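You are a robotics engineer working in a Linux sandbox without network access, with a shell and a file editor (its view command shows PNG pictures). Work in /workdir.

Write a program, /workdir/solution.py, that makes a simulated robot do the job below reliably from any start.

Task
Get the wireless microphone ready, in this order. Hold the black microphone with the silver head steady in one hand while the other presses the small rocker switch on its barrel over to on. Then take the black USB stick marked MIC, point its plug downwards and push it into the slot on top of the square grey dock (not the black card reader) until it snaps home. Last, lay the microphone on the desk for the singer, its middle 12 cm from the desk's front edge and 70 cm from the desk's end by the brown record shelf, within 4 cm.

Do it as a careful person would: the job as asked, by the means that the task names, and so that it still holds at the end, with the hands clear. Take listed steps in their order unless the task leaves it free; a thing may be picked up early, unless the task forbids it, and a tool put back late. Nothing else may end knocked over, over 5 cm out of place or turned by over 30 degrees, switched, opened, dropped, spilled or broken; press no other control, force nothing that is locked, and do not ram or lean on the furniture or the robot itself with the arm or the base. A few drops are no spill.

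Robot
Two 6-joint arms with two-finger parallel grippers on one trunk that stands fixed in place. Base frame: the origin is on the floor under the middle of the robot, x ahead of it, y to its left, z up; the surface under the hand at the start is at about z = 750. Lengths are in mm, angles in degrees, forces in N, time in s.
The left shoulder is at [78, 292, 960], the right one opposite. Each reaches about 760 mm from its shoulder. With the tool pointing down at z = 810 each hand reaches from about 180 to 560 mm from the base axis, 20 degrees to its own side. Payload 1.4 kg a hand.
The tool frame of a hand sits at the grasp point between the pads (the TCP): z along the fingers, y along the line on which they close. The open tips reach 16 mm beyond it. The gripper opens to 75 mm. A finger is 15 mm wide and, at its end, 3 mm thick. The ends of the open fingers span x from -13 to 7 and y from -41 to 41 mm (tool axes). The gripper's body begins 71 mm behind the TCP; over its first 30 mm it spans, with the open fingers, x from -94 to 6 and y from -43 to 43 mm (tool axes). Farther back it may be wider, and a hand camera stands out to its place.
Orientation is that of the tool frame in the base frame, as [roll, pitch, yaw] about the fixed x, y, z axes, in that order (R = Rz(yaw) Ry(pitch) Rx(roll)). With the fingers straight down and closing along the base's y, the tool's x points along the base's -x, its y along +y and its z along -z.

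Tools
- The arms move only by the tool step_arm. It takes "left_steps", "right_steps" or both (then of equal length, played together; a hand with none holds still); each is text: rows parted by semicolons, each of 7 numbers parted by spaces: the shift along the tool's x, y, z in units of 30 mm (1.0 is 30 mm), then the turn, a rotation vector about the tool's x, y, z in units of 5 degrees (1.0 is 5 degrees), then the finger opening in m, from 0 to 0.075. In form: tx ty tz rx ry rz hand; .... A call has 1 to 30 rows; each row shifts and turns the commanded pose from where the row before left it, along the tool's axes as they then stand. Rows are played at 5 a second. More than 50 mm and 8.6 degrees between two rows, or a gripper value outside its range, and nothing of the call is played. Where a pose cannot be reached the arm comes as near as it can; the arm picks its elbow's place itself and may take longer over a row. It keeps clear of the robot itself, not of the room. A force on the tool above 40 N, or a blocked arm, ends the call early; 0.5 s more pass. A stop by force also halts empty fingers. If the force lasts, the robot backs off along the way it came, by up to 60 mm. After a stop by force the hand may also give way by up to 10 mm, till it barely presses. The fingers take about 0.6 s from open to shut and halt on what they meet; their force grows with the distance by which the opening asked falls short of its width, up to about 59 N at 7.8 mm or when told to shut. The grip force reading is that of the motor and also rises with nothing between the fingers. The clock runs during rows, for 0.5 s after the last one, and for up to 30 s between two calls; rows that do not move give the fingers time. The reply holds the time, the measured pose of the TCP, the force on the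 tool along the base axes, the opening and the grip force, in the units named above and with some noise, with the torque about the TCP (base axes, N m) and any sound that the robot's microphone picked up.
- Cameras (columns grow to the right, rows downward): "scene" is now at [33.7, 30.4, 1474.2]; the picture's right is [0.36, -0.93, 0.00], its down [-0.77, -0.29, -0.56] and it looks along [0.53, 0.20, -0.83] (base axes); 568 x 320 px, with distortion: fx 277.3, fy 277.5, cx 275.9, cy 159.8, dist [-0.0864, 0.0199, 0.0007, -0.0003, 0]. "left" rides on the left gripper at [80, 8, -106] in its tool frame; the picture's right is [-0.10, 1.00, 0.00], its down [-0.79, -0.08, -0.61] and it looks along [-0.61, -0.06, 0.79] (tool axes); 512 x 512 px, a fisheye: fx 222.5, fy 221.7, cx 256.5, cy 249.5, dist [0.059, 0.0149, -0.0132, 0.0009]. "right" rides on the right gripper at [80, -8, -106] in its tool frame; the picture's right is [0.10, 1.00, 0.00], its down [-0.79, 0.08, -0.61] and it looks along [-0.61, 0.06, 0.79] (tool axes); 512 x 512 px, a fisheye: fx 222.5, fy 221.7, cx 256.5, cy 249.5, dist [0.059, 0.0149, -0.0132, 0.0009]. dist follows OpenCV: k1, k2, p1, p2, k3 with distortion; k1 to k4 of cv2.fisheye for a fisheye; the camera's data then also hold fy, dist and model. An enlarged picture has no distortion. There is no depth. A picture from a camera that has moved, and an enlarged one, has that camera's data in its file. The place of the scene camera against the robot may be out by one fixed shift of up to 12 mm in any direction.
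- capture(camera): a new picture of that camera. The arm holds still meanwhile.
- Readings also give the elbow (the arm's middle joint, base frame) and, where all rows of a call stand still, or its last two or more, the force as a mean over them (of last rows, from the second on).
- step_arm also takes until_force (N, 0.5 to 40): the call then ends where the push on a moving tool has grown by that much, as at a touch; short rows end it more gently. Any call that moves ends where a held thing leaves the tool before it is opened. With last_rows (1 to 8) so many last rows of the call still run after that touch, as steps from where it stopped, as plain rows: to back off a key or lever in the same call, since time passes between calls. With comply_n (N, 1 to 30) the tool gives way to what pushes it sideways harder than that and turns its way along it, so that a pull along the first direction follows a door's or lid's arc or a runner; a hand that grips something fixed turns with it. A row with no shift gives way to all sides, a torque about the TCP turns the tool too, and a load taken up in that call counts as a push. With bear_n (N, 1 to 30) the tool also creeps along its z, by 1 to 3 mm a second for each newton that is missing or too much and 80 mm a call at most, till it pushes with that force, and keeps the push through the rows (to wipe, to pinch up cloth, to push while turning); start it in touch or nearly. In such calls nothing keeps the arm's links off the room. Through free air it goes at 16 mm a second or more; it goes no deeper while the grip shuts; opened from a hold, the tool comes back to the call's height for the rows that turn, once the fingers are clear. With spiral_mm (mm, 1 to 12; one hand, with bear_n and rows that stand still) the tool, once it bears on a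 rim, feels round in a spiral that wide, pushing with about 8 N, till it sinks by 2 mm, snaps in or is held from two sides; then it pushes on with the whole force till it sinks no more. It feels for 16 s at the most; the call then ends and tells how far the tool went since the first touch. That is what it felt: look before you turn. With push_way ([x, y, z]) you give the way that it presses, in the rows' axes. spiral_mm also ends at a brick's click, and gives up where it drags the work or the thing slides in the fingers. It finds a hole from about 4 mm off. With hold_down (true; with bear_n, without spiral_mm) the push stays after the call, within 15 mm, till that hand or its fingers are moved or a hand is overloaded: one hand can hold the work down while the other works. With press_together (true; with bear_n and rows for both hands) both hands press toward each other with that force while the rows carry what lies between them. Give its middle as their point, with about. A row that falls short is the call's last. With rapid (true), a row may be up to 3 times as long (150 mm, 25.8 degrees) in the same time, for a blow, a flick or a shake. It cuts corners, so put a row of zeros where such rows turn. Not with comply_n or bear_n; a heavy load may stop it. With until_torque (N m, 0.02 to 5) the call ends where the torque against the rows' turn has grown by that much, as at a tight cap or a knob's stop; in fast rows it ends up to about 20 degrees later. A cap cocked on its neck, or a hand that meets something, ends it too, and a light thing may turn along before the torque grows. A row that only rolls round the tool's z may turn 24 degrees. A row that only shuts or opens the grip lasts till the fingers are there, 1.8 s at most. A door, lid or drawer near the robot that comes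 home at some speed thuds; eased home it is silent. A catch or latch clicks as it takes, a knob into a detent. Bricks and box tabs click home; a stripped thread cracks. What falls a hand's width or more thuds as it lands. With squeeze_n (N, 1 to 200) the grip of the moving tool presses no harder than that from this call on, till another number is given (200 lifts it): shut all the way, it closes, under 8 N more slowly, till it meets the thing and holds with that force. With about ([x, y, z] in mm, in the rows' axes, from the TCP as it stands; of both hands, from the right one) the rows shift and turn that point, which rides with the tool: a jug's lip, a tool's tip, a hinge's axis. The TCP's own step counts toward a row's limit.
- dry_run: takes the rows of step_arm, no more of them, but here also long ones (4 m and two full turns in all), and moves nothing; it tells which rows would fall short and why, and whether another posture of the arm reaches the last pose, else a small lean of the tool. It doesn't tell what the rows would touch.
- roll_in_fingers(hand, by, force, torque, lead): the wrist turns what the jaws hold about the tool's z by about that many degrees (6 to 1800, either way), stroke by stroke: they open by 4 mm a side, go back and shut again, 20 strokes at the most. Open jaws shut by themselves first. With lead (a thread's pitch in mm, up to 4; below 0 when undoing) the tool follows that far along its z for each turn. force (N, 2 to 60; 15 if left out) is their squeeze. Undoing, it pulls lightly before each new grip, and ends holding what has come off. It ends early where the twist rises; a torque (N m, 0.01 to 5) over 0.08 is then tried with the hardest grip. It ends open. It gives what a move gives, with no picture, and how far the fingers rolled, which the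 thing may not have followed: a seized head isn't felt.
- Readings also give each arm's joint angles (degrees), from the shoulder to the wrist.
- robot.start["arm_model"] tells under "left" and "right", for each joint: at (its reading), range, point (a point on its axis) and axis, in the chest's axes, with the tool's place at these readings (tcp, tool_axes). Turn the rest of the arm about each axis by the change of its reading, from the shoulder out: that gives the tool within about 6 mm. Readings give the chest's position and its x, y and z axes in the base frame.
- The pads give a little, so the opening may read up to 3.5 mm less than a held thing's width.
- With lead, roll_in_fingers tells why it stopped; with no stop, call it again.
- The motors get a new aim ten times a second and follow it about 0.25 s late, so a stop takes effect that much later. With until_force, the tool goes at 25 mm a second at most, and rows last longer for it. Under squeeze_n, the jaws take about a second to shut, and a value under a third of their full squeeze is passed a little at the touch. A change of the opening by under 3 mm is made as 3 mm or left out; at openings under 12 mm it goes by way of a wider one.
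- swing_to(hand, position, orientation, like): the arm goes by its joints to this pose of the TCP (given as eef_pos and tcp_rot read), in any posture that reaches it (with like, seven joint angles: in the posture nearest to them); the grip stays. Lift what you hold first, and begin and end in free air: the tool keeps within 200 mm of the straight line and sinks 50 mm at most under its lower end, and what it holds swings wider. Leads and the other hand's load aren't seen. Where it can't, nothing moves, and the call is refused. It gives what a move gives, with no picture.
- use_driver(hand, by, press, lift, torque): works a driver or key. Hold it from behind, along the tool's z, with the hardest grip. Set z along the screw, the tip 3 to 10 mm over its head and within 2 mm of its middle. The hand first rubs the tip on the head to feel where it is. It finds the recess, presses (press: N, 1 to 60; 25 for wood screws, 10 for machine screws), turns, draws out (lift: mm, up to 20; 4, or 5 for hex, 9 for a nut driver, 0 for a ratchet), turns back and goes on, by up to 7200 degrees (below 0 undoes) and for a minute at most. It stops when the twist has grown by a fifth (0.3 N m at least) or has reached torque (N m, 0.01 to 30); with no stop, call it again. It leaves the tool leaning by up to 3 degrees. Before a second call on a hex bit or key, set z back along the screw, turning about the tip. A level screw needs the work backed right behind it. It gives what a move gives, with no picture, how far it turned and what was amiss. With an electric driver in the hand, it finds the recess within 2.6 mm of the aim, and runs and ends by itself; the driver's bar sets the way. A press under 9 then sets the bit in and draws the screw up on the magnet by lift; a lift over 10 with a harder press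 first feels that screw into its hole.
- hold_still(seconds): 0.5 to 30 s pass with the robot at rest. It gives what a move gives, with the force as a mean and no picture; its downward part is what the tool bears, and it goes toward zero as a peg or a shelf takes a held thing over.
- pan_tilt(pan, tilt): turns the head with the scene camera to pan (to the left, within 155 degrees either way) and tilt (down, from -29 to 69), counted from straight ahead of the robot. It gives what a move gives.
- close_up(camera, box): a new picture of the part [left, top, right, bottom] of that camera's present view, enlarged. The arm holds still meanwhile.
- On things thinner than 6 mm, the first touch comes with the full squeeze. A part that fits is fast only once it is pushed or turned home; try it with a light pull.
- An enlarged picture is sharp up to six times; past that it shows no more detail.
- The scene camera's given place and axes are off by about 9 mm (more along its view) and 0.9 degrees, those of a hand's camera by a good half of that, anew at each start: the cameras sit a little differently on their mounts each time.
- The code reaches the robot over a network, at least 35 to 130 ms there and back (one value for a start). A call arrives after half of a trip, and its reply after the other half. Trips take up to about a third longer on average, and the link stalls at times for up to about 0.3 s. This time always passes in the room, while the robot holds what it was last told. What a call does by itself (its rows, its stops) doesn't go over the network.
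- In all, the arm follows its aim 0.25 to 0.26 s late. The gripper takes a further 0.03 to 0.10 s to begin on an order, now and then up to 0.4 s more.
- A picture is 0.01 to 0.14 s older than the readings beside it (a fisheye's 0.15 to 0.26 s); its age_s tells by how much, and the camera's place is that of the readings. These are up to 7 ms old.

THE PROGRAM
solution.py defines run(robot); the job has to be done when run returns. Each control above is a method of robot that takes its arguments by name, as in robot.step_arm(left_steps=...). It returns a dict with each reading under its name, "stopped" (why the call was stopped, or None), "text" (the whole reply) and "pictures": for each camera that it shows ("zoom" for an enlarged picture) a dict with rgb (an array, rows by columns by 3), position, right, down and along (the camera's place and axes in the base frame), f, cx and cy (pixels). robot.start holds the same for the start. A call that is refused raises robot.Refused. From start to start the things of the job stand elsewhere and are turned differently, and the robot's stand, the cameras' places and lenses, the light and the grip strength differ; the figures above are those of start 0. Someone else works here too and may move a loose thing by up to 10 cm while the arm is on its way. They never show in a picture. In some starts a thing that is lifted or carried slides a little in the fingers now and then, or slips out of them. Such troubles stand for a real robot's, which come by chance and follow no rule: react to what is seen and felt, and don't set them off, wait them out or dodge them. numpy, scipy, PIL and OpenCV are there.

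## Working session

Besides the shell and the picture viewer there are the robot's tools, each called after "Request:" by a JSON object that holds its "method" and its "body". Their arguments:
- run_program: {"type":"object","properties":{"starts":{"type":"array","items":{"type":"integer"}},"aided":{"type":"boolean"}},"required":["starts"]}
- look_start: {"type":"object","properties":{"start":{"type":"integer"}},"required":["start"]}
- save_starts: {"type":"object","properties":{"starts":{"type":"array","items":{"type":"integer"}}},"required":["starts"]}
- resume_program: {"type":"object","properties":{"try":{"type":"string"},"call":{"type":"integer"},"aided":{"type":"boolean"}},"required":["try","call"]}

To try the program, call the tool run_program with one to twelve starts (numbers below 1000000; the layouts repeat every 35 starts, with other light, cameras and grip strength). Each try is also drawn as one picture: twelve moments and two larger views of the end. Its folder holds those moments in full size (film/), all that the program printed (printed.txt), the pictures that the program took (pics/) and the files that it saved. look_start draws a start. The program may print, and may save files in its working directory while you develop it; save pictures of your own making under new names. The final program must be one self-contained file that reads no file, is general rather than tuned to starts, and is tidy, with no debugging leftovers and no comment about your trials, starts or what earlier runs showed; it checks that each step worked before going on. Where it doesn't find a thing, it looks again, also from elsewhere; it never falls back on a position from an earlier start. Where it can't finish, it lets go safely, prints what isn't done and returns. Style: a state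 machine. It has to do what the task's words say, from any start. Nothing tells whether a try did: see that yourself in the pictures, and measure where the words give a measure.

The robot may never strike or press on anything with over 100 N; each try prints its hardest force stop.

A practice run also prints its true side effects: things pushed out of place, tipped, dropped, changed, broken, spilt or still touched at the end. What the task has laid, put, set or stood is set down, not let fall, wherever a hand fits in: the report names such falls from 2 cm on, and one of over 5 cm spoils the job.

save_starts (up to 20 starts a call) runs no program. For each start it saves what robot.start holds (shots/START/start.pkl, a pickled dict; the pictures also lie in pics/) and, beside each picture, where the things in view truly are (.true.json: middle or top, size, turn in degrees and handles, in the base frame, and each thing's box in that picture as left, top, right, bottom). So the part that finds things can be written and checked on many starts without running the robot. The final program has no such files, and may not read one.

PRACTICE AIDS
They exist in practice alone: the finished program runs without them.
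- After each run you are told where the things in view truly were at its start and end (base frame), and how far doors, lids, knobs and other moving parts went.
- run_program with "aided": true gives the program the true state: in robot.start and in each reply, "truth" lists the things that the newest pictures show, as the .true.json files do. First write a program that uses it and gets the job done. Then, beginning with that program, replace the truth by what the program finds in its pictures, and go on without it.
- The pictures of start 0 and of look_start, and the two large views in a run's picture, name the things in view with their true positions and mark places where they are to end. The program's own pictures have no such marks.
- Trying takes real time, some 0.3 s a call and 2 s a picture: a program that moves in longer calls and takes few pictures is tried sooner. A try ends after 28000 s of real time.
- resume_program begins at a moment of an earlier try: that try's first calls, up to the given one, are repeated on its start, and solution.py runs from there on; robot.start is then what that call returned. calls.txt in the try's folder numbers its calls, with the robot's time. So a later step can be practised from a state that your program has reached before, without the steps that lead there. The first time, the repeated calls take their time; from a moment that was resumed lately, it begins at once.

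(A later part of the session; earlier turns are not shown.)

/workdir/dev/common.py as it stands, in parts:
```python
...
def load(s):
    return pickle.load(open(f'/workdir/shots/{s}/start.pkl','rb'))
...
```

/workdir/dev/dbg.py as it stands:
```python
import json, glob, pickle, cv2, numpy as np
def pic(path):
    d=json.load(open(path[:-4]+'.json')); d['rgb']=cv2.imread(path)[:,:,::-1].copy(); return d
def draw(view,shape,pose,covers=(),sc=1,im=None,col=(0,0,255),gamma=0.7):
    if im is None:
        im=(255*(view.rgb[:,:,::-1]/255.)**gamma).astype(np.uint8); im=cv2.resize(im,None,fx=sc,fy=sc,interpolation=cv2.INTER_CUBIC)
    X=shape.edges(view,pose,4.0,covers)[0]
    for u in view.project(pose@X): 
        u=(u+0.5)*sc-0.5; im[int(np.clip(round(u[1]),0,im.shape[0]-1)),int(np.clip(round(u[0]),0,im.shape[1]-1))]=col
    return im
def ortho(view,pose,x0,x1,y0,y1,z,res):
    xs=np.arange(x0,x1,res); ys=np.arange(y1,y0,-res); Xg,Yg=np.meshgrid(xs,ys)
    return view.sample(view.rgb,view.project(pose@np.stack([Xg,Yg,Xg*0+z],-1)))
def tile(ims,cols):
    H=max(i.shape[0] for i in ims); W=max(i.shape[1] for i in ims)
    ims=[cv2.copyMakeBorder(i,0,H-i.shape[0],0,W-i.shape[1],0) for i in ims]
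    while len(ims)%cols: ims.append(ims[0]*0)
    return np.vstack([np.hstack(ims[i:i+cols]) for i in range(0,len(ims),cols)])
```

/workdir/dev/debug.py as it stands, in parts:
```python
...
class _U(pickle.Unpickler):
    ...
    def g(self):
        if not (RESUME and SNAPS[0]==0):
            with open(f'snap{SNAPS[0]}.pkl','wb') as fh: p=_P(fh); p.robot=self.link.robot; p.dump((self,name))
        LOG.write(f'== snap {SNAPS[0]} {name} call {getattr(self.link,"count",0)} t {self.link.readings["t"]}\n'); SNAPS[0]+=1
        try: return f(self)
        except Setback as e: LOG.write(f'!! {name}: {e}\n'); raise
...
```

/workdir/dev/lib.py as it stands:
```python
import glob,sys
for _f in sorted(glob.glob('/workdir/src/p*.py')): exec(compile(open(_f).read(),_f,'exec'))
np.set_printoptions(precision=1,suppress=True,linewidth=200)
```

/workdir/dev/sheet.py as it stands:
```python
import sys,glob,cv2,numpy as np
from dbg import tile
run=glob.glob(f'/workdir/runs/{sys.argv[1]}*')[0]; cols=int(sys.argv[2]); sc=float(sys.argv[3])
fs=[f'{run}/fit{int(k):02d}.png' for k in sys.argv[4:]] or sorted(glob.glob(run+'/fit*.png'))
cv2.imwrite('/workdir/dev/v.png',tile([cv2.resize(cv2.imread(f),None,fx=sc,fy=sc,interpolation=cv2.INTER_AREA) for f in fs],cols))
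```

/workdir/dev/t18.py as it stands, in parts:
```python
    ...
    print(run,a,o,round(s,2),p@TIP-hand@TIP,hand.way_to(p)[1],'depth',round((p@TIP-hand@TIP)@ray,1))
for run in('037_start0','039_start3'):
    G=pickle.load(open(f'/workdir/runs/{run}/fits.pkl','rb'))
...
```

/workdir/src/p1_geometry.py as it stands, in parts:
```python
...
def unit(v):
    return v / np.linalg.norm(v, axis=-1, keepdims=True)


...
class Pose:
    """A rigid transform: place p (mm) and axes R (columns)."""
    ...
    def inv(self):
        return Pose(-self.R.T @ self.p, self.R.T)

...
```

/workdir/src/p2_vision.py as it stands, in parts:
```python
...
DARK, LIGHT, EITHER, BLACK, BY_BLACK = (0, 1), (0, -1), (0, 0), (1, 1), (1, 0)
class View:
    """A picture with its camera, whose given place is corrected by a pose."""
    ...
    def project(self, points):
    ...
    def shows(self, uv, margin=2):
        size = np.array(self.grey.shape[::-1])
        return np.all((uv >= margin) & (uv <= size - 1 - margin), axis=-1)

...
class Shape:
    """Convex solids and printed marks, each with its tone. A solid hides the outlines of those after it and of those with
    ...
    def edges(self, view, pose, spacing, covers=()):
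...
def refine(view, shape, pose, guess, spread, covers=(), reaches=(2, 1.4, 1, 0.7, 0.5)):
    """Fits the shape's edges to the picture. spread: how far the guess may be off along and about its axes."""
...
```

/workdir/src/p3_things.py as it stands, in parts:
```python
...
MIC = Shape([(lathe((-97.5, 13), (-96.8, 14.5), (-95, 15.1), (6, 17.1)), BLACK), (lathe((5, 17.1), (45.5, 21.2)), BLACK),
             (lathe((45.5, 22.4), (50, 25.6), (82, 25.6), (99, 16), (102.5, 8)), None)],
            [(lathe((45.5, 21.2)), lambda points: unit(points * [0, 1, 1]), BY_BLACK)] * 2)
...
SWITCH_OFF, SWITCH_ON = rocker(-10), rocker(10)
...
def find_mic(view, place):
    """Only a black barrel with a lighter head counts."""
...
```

```bash
cd /workdir && grep '^#' runs/045_start10/log.txt | cut -c1-200; cd dev; python3 sheet.py 045 6 0.5 6 8 10 12 14 16 7 9 11 13 15 17
```

```text
# tip [0.5 0.1 6. ]
# pressed 0 true [444.0, -11.0, 808.0] tilt 79 roll -9 yaw -84 sw [443.0, 14.0, 821.0] -10.0 | believed [441.4 -17.5 811. ] pitch 12 roll -16 yaw -83 sw [443.4   7.9 824.2]
# tip [-0.4  1.7  2.2] F [4.4, 2.7, -0.3]
# pressed 0.8 true [443.0, -11.0, 807.0] tilt 79 roll -9 yaw -84 sw [442.0, 14.0, 820.0] -9.5 | believed [440.  -17.4 810.5] pitch 12 roll -16 yaw -83 sw [442.2   8.  823.7]
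# tip [-0.1  2.4  1.2] F [3.3, 3.4, 0.9]
# pressed 1.5 true [442.0, -12.0, 808.0] tilt 79 roll -9 yaw -84 sw [441.0, 14.0, 821.0] -9.5 | believed [439.7 -17.5 811.6] pitch 13 roll -16 yaw -83 sw [441.9   7.9 824.7]
# tip [0.5 1.6 0.8] F [1.4, 0.4, 0.7]
# pressed 2.2 true [441.0, -12.0, 809.0] tilt 79 roll -9 yaw -84 sw [440.0, 13.0, 822.0] -9.4 | believed [439.5 -17.3 812.9] pitch 13 roll -16 yaw -83 sw [441.8   8.1 826. ]
# tip [ 0.7  1.8 -0.5] F [3.6, 1.3, 1.2]
# pressed 3.0 true [440.0, -12.0, 810.0] tilt 80 roll -9 yaw -84 sw [439.0, 13.0, 824.0] -9.8 | believed [439.2 -17.  815.8] pitch 12 roll -16 yaw -83 sw [441.6   8.4 828.9]
# tip [ 1.4  1.9 -2.9] F [-0.6, -1.6, 1.7]
# pressed 3.8 true [438.0, -16.0, 818.0] tilt 80 roll -9 yaw -85 sw [438.0, 9.0, 831.0] -10.0 | believed [437.6 -20.6 823.8] pitch 13 roll -16 yaw -84 sw [440.2   4.9 836.6]
# tip [-4.5  7.2 -8. ] F [-3.7, -3.8, 1.9]
```

View /workdir/dev/v.png

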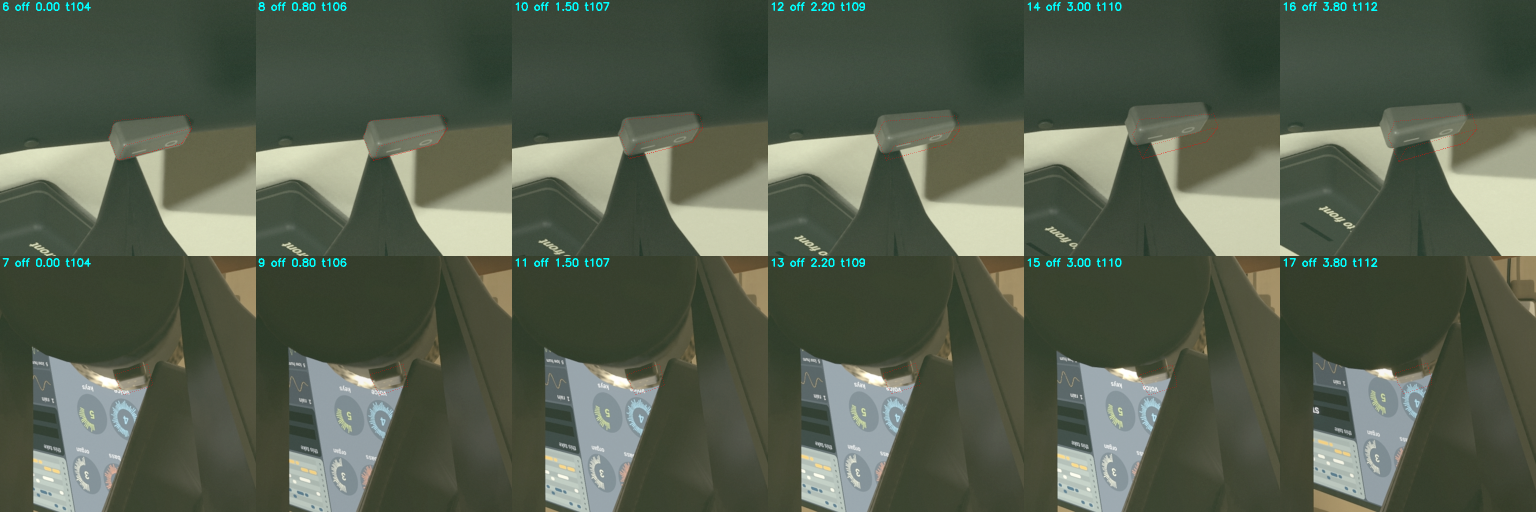

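```bash
cd /workdir/dev && cat > t23.py <<'EOF'
from lib import *
from dbg import tile
import pickle
P=lambda t:Pose(*t)
F=pickle.load(open('/workdir/runs/044_start10/fits.pkl','rb')); ims=[]
for a in (12,13):
    f=F[a]; v=View(f['pic']); p=P(f['pose']); sh=MIC if f['name']=='mic' else SWITCH_OFF
    im=cv2.resize((255*(v.rgb[:,:,::-1]/255.)**0.7).astype(np.uint8),None,fx=1.5,fy=1.5,interpolation=cv2.INTER_CUBIC)
    full=Shape([(q,DARK) for q,_ in sh.solids],sh.marks)
    for u in (v.project(p@full.edges(v,p,3.0)[0])+.5)*1.5-.5:
        if 0<u[0]<767 and 0<u[1]<767: im[int(round(u[1])),int(round(u[0]))]=(0,0,255)
    ims.append(im); print(p.inv()@v.eye)
cv2.imwrite('v.png',tile(ims,2))
EOF
python3 t23.py; python3 -c "
import json;t=json.load(open('/workdir/shots/10/pics/000_scene.true.json'))
print([x for x in (t if isinstance(t,list) else t['things']) if 'microphone' in x['name']])"
```

```text
[  16.9 -130.2   75.6]
[  18.3 -129.4   76.9]
[{'name': 'wireless microphone', 'centre': [522.0, 101.0, 772.0], 'size': [51.0, 51.0, 196.0], 'yaw': -135.0, 'tilt': 86, 'foot_top_z': [736.0, 808.0], 'box': [294, 125, 350, 140]}, {'name': 'microphone switch', 'centre': [516.0, 124.0, 787.0], 'handles': [[519.0, 120.0, 792.0]], 'moves': 'turns', 'axis': [0.93, 0.34, -0.16], 'pivot': [516.0, 124.0, 786.0], 'now': -10.0, 'shut_open': [-10.0, 10.0]}]
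```

View /workdir/dev/v.png

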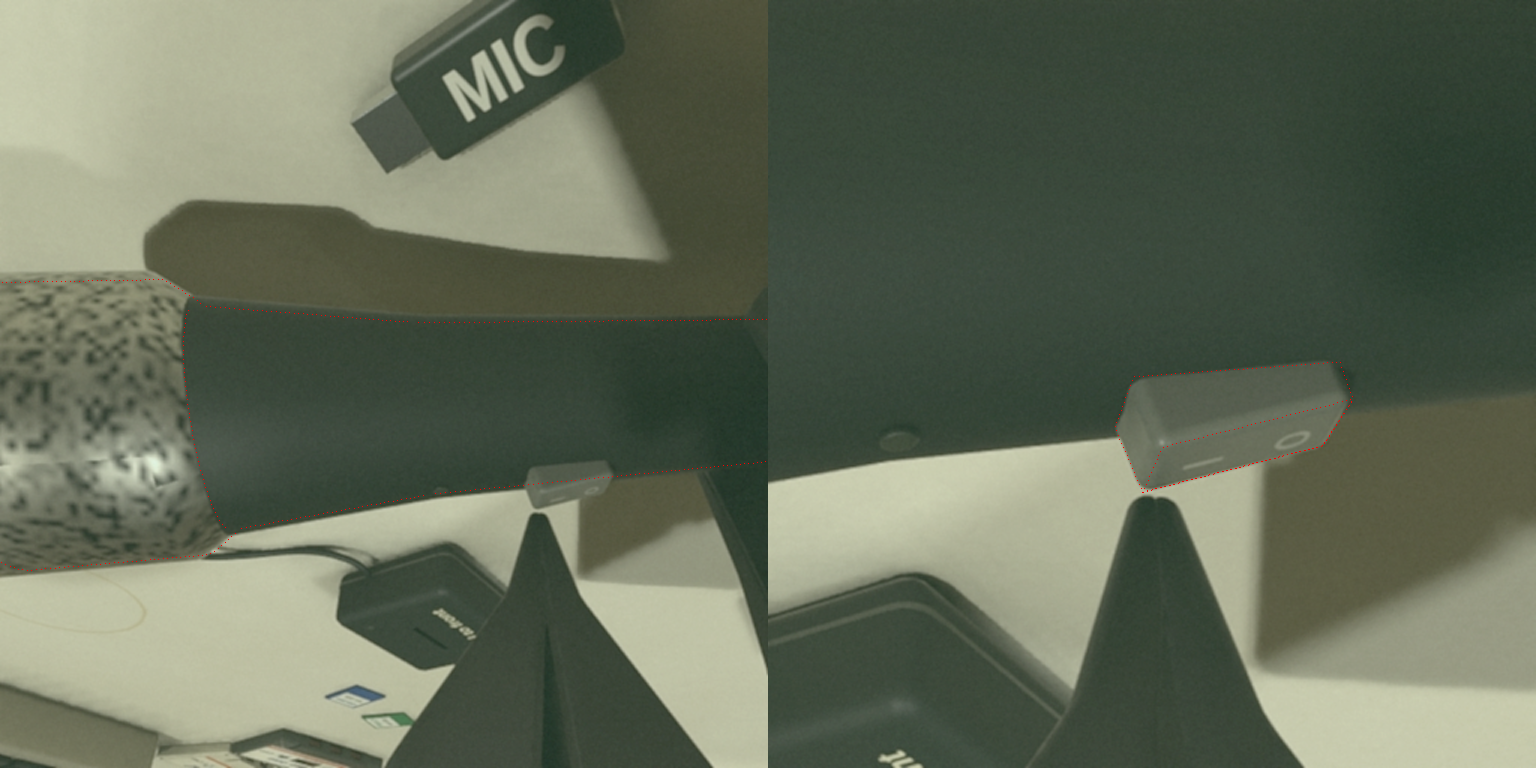

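```bash
cd /workdir && grep -E '^#|fit|T ' runs/044_start5/log.txt | head -12 | cut -c1-200; cd dev; cat > t24.py <<'EOF'
from lib import *
from dbg import tile,pic
import pickle
P=lambda t:Pose(*t)
ims=[];low=[]
for run,a in (('044_start5',2),('044_start13',70),('044_start10',3),('044_start13',15)):
    f=pickle.load(open(f'/workdir/runs/{run}/fits.pkl','rb'))[a]; v=View(f['pic'])
    ims.append(cv2.imread(f'/workdir/runs/{run}/fit{a:02d}.png')); low.append(cv2.cvtColor((v.layers[1]*170).astype(np.uint8),cv2.COLOR_GRAY2BGR))
cv2.imwrite('v.png',cv2.resize(tile(ims+low,4),None,fx=.72,fy=.72,interpolation=cv2.INTER_AREA))
EOF
python3 t24.py
```

```text
   T microphone [522, 101, 772] yaw -135.0 tilt 86
   T dock [586, -74, 766] yaw 178.0 tilt 4
# find microphone [532. 113. 750.] 0.6 (array([528.6,  98.1, 771.5]), -70, 0)
# find microphone [ 283. -469.  750.] 0.5 (array([ 322.7, -463. ,  771.5]), 133, 0)
# find microphone [619. -40. 750.] 0.0 (array([627.7,  -6.5, 771.5]), -138, 0)
# find dock [613. -82. 750.] 0.81 (array([583.3, -82.7, 783.4]), 178, -1)
# find MIC stick [415. -16. 750.] 0.94 (array([412.4, -19.5, 754.5]), -46, 0)
# goal [372.5 -84.7 750. ]
   T receiver [410, -14, 754] yaw -135.0 tilt 90
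   fit 0 other 0.87 [-2.  -6.8  4.3] [ 0.1  0.  -0.1]
   fit 1 other 1.00 [-4.2  2.8 13. ] [ 0.  -0.1 -0. ]
# mic grips [(np.float64(20.748431233273664), 45), (np.float64(36.47939437727814), 30), (np.float64(26.129601986568872), 15), (np.float64(12.931726633243104), 0)]
```

View /workdir/dev/v.png

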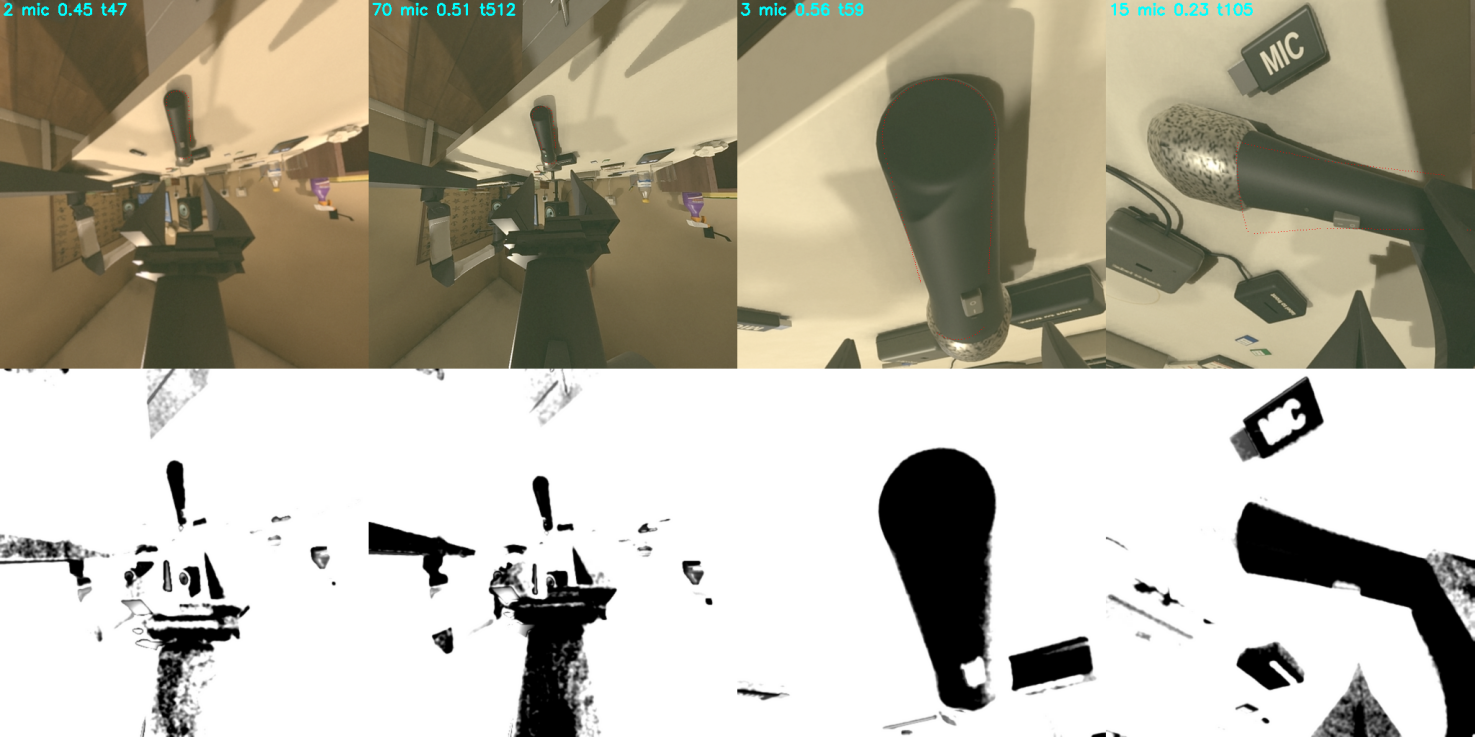

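```bash
cd /workdir/dev; ls ../runs/044_start5/pics | head -12; cat > t25.py <<'EOF'
from lib import *
from dbg import tile,pic
ims=[];low=[]
for run,place in (('044_start5',(532,113,750)),('044_start10',(532,113,750)),('044_start1',(600,110,750)),('039_start3',(532,113,750))):
    fs=sorted(glob.glob(f'/workdir/runs/{run}/pics/*zoom*.png')); v=View(pic(fs[0])); p,s=find_mic(v,np.array(place,float)); print(run,s,p.p,v.rgb.shape)
    im=v.rgb[:,:,::-1].copy(); lo=cv2.cvtColor((v.layers[1]*170).astype(np.uint8),cv2.COLOR_GRAY2BGR)
    for u in v.project(p@MIC.edges(v,p,3.0)[0]):
        if v.shows(u): lo[int(round(u[1])),int(round(u[0]))]=(0,0,255)
    ims.append(im); low.append(lo)
cv2.imwrite('v.png',cv2.resize(tile(ims+low,4),None,fx=.72,fy=.72,interpolation=cv2.INTER_AREA))
EOF
python3 t25.py
```

```text
000_left.json
000_left.png
000_right.json
000_right.png
000_scene.json
000_scene.png
006_scene.json
006_scene.png
007_zoom.json
007_zoom.png
008_zoom.json
008_zoom.png
044_start5 0.5977058788839974 [528.6  98.1 771.5] (319, 568, 3)
044_start10 0.5898856936131784 [515.8  92.8 771.5] (319, 568, 3)
044_start1 0.7114667072822044 [583.9 105.  771.5] (319, 568, 3)
039_start3 0.0 [637.1 227.3 771.5] (319, 568, 3)
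```

View /workdir/dev/v.png

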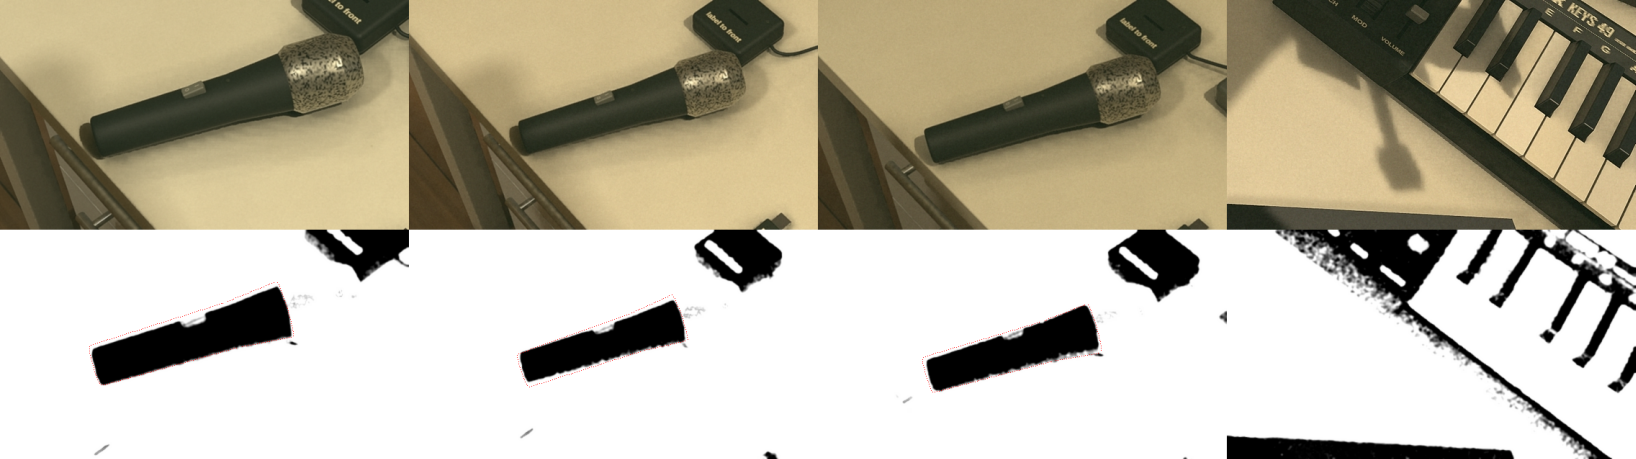

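```bash
cd /workdir/dev; cat > t26.py <<'EOF'
from lib import *
from dbg import tile,pic
import pickle
P=lambda t:Pose(*t)
def variant(k):
    def unshadowed(self):
        hue = cv2.GaussianBlur(np.log((self.rgb[..., 0] + np.float32(3)) / (self.rgb[..., 2] + np.float32(3))), (0, 0), 1.5)
        dim, lit = np.percentile(self.level, [30, 85])
        desk = np.median(hue[self.level >= lit])
        warm = 2 + 3 * (hue - desk) / np.clip(desk - np.percentile(hue[self.level <= dim], 15), 0.12, 0.3)
        if k: warm=cv2.erode(warm,cv2.getStructuringElement(cv2.MORPH_ELLIPSE,(k,k)))
        return 1.5 * cv2.GaussianBlur(np.clip(np.maximum(warm, 3 * self.level / lit - 1.9), 0, 1), (0, 0), 0.6)
    View.unshadowed=unshadowed
H=[]
for run in ('044_start1','044_start10','044_start13','044_start5','039_start3','037_start0'):
    F=pickle.load(open(f'/workdir/runs/{run}/fits.pkl','rb')); m=[(run,i,f) for i,f in enumerate(F) if f['name']=='mic' and f['score']>0.4]
    H+=[x for x in m if x[2]['readings']['left_opening']>40]+[x for x in m if x[2]['readings']['left_opening']<40][::4]
for k in (0,3,5,7):
    variant(k); S=[]
    for run,place in (('044_start5',(532,113,750)),('044_start10',(532,113,750)),('044_start1',(600,110,750)),('044_start13',(532,43,750))):
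        v=View(pic(sorted(glob.glob(f'/workdir/runs/{run}/pics/*zoom*.png'))[0])); p,s=find_mic(v,np.array(place,float)); q,s2=refine(v,MIC,p,p,(200,200,200,.1,1,3)); q,s2=refine(v,MIC,q,q,(200,200,200,.1,1,3)); S.append(f'{s:.2f}/{q.p[2]-p.p[2]:.0f}')
    out={0:[],1:[],2:[]}
    for run,i,f in H:
        v=View(f['pic']); g=P(f['pose']); q,s=refine(v,MIC,g,g,(8,8,8,.1,2,2),f['covers'])
        out[2 if f['readings']['left_opening']<40 else int(f['radius']<30)].append((s,(q.p-g.p)@unit(g.p-v.eye)))
    print(k,S,*[f'{np.mean(o,0)[0]:.2f} min {np.min(o,0)[0]:.2f} d{np.mean(o,0)[1]:.1f} |' for o in out.values()])
EOF
python3 t26.py
```

```text
0 ['0.60/-7', '0.59/-13', '0.71/-17', '0.82/-53'] 0.78 min 0.46 d0.9 | 0.68 min 0.49 d-1.1 | 0.71 min 0.49 d0.7 |
3 ['0.85/-41', '0.67/-7', '0.81/-10', '0.85/-32'] 0.84 min 0.49 d-1.9 | 0.69 min 0.52 d-2.1 | 0.70 min 0.48 d-3.1 |
5 ['0.84/-20', '0.84/-28', '0.88/-3', '0.86/-11'] 0.91 min 0.66 d-5.2 | 0.71 min 0.58 d-3.5 | 0.67 min 0.47 d-4.2 |
7 ['0.85/0', '0.90/1', '0.90/2', '0.93/12'] 0.70 min 0.29 d-2.1 | 0.71 min 0.60 d-4.7 | 0.63 min 0.41 d-5.3 |
```

```bash
cd /workdir; ls src dev; wc -l src/*
```

```text
dev:
brief.sh
build.sh
calib.py
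common.py
dbg.py
debug.py
dockfit.pkl
e1.py
e10.py
e11.py
e12.py
e13.py
e14.py
e15.py
e2.py
e3.py
e4.py
e5.py
e6.py
e7.py
e8.py
e9.py
e9x.py
ed.py
few.py
ik.py
kin.py
last.sh
lib.py
m0.png
m18.png
m27.png
m9.png
mont.py
shapes.py
sheet.py
snap.py
t1.py
t10.py
t11.py
t12.py
t13.py
t14.py
t15.py
t16.py
t17.py
t18.py
t19.py
t2.py
t20.py
t21.py
t22.py
t23.py
t24.py
t25.py
t26.py
t3.py
t4.py
t5.py
t6.py
t7.py
t8.py
t9.py
v.png
v2.png
views.py
vis.py
xlib.py
xp.py

src:
p1_geometry.py
p2_vision.py
p3_things.py
p4_arm.py
p5_plans.py
p6_job.py
  160 src/p1_geometry.py
  228 src/p2_vision.py
  210 src/p3_things.py
  307 src/p4_arm.py
  179 src/p5_plans.py
  410 src/p6_job.py
 1494 total
```

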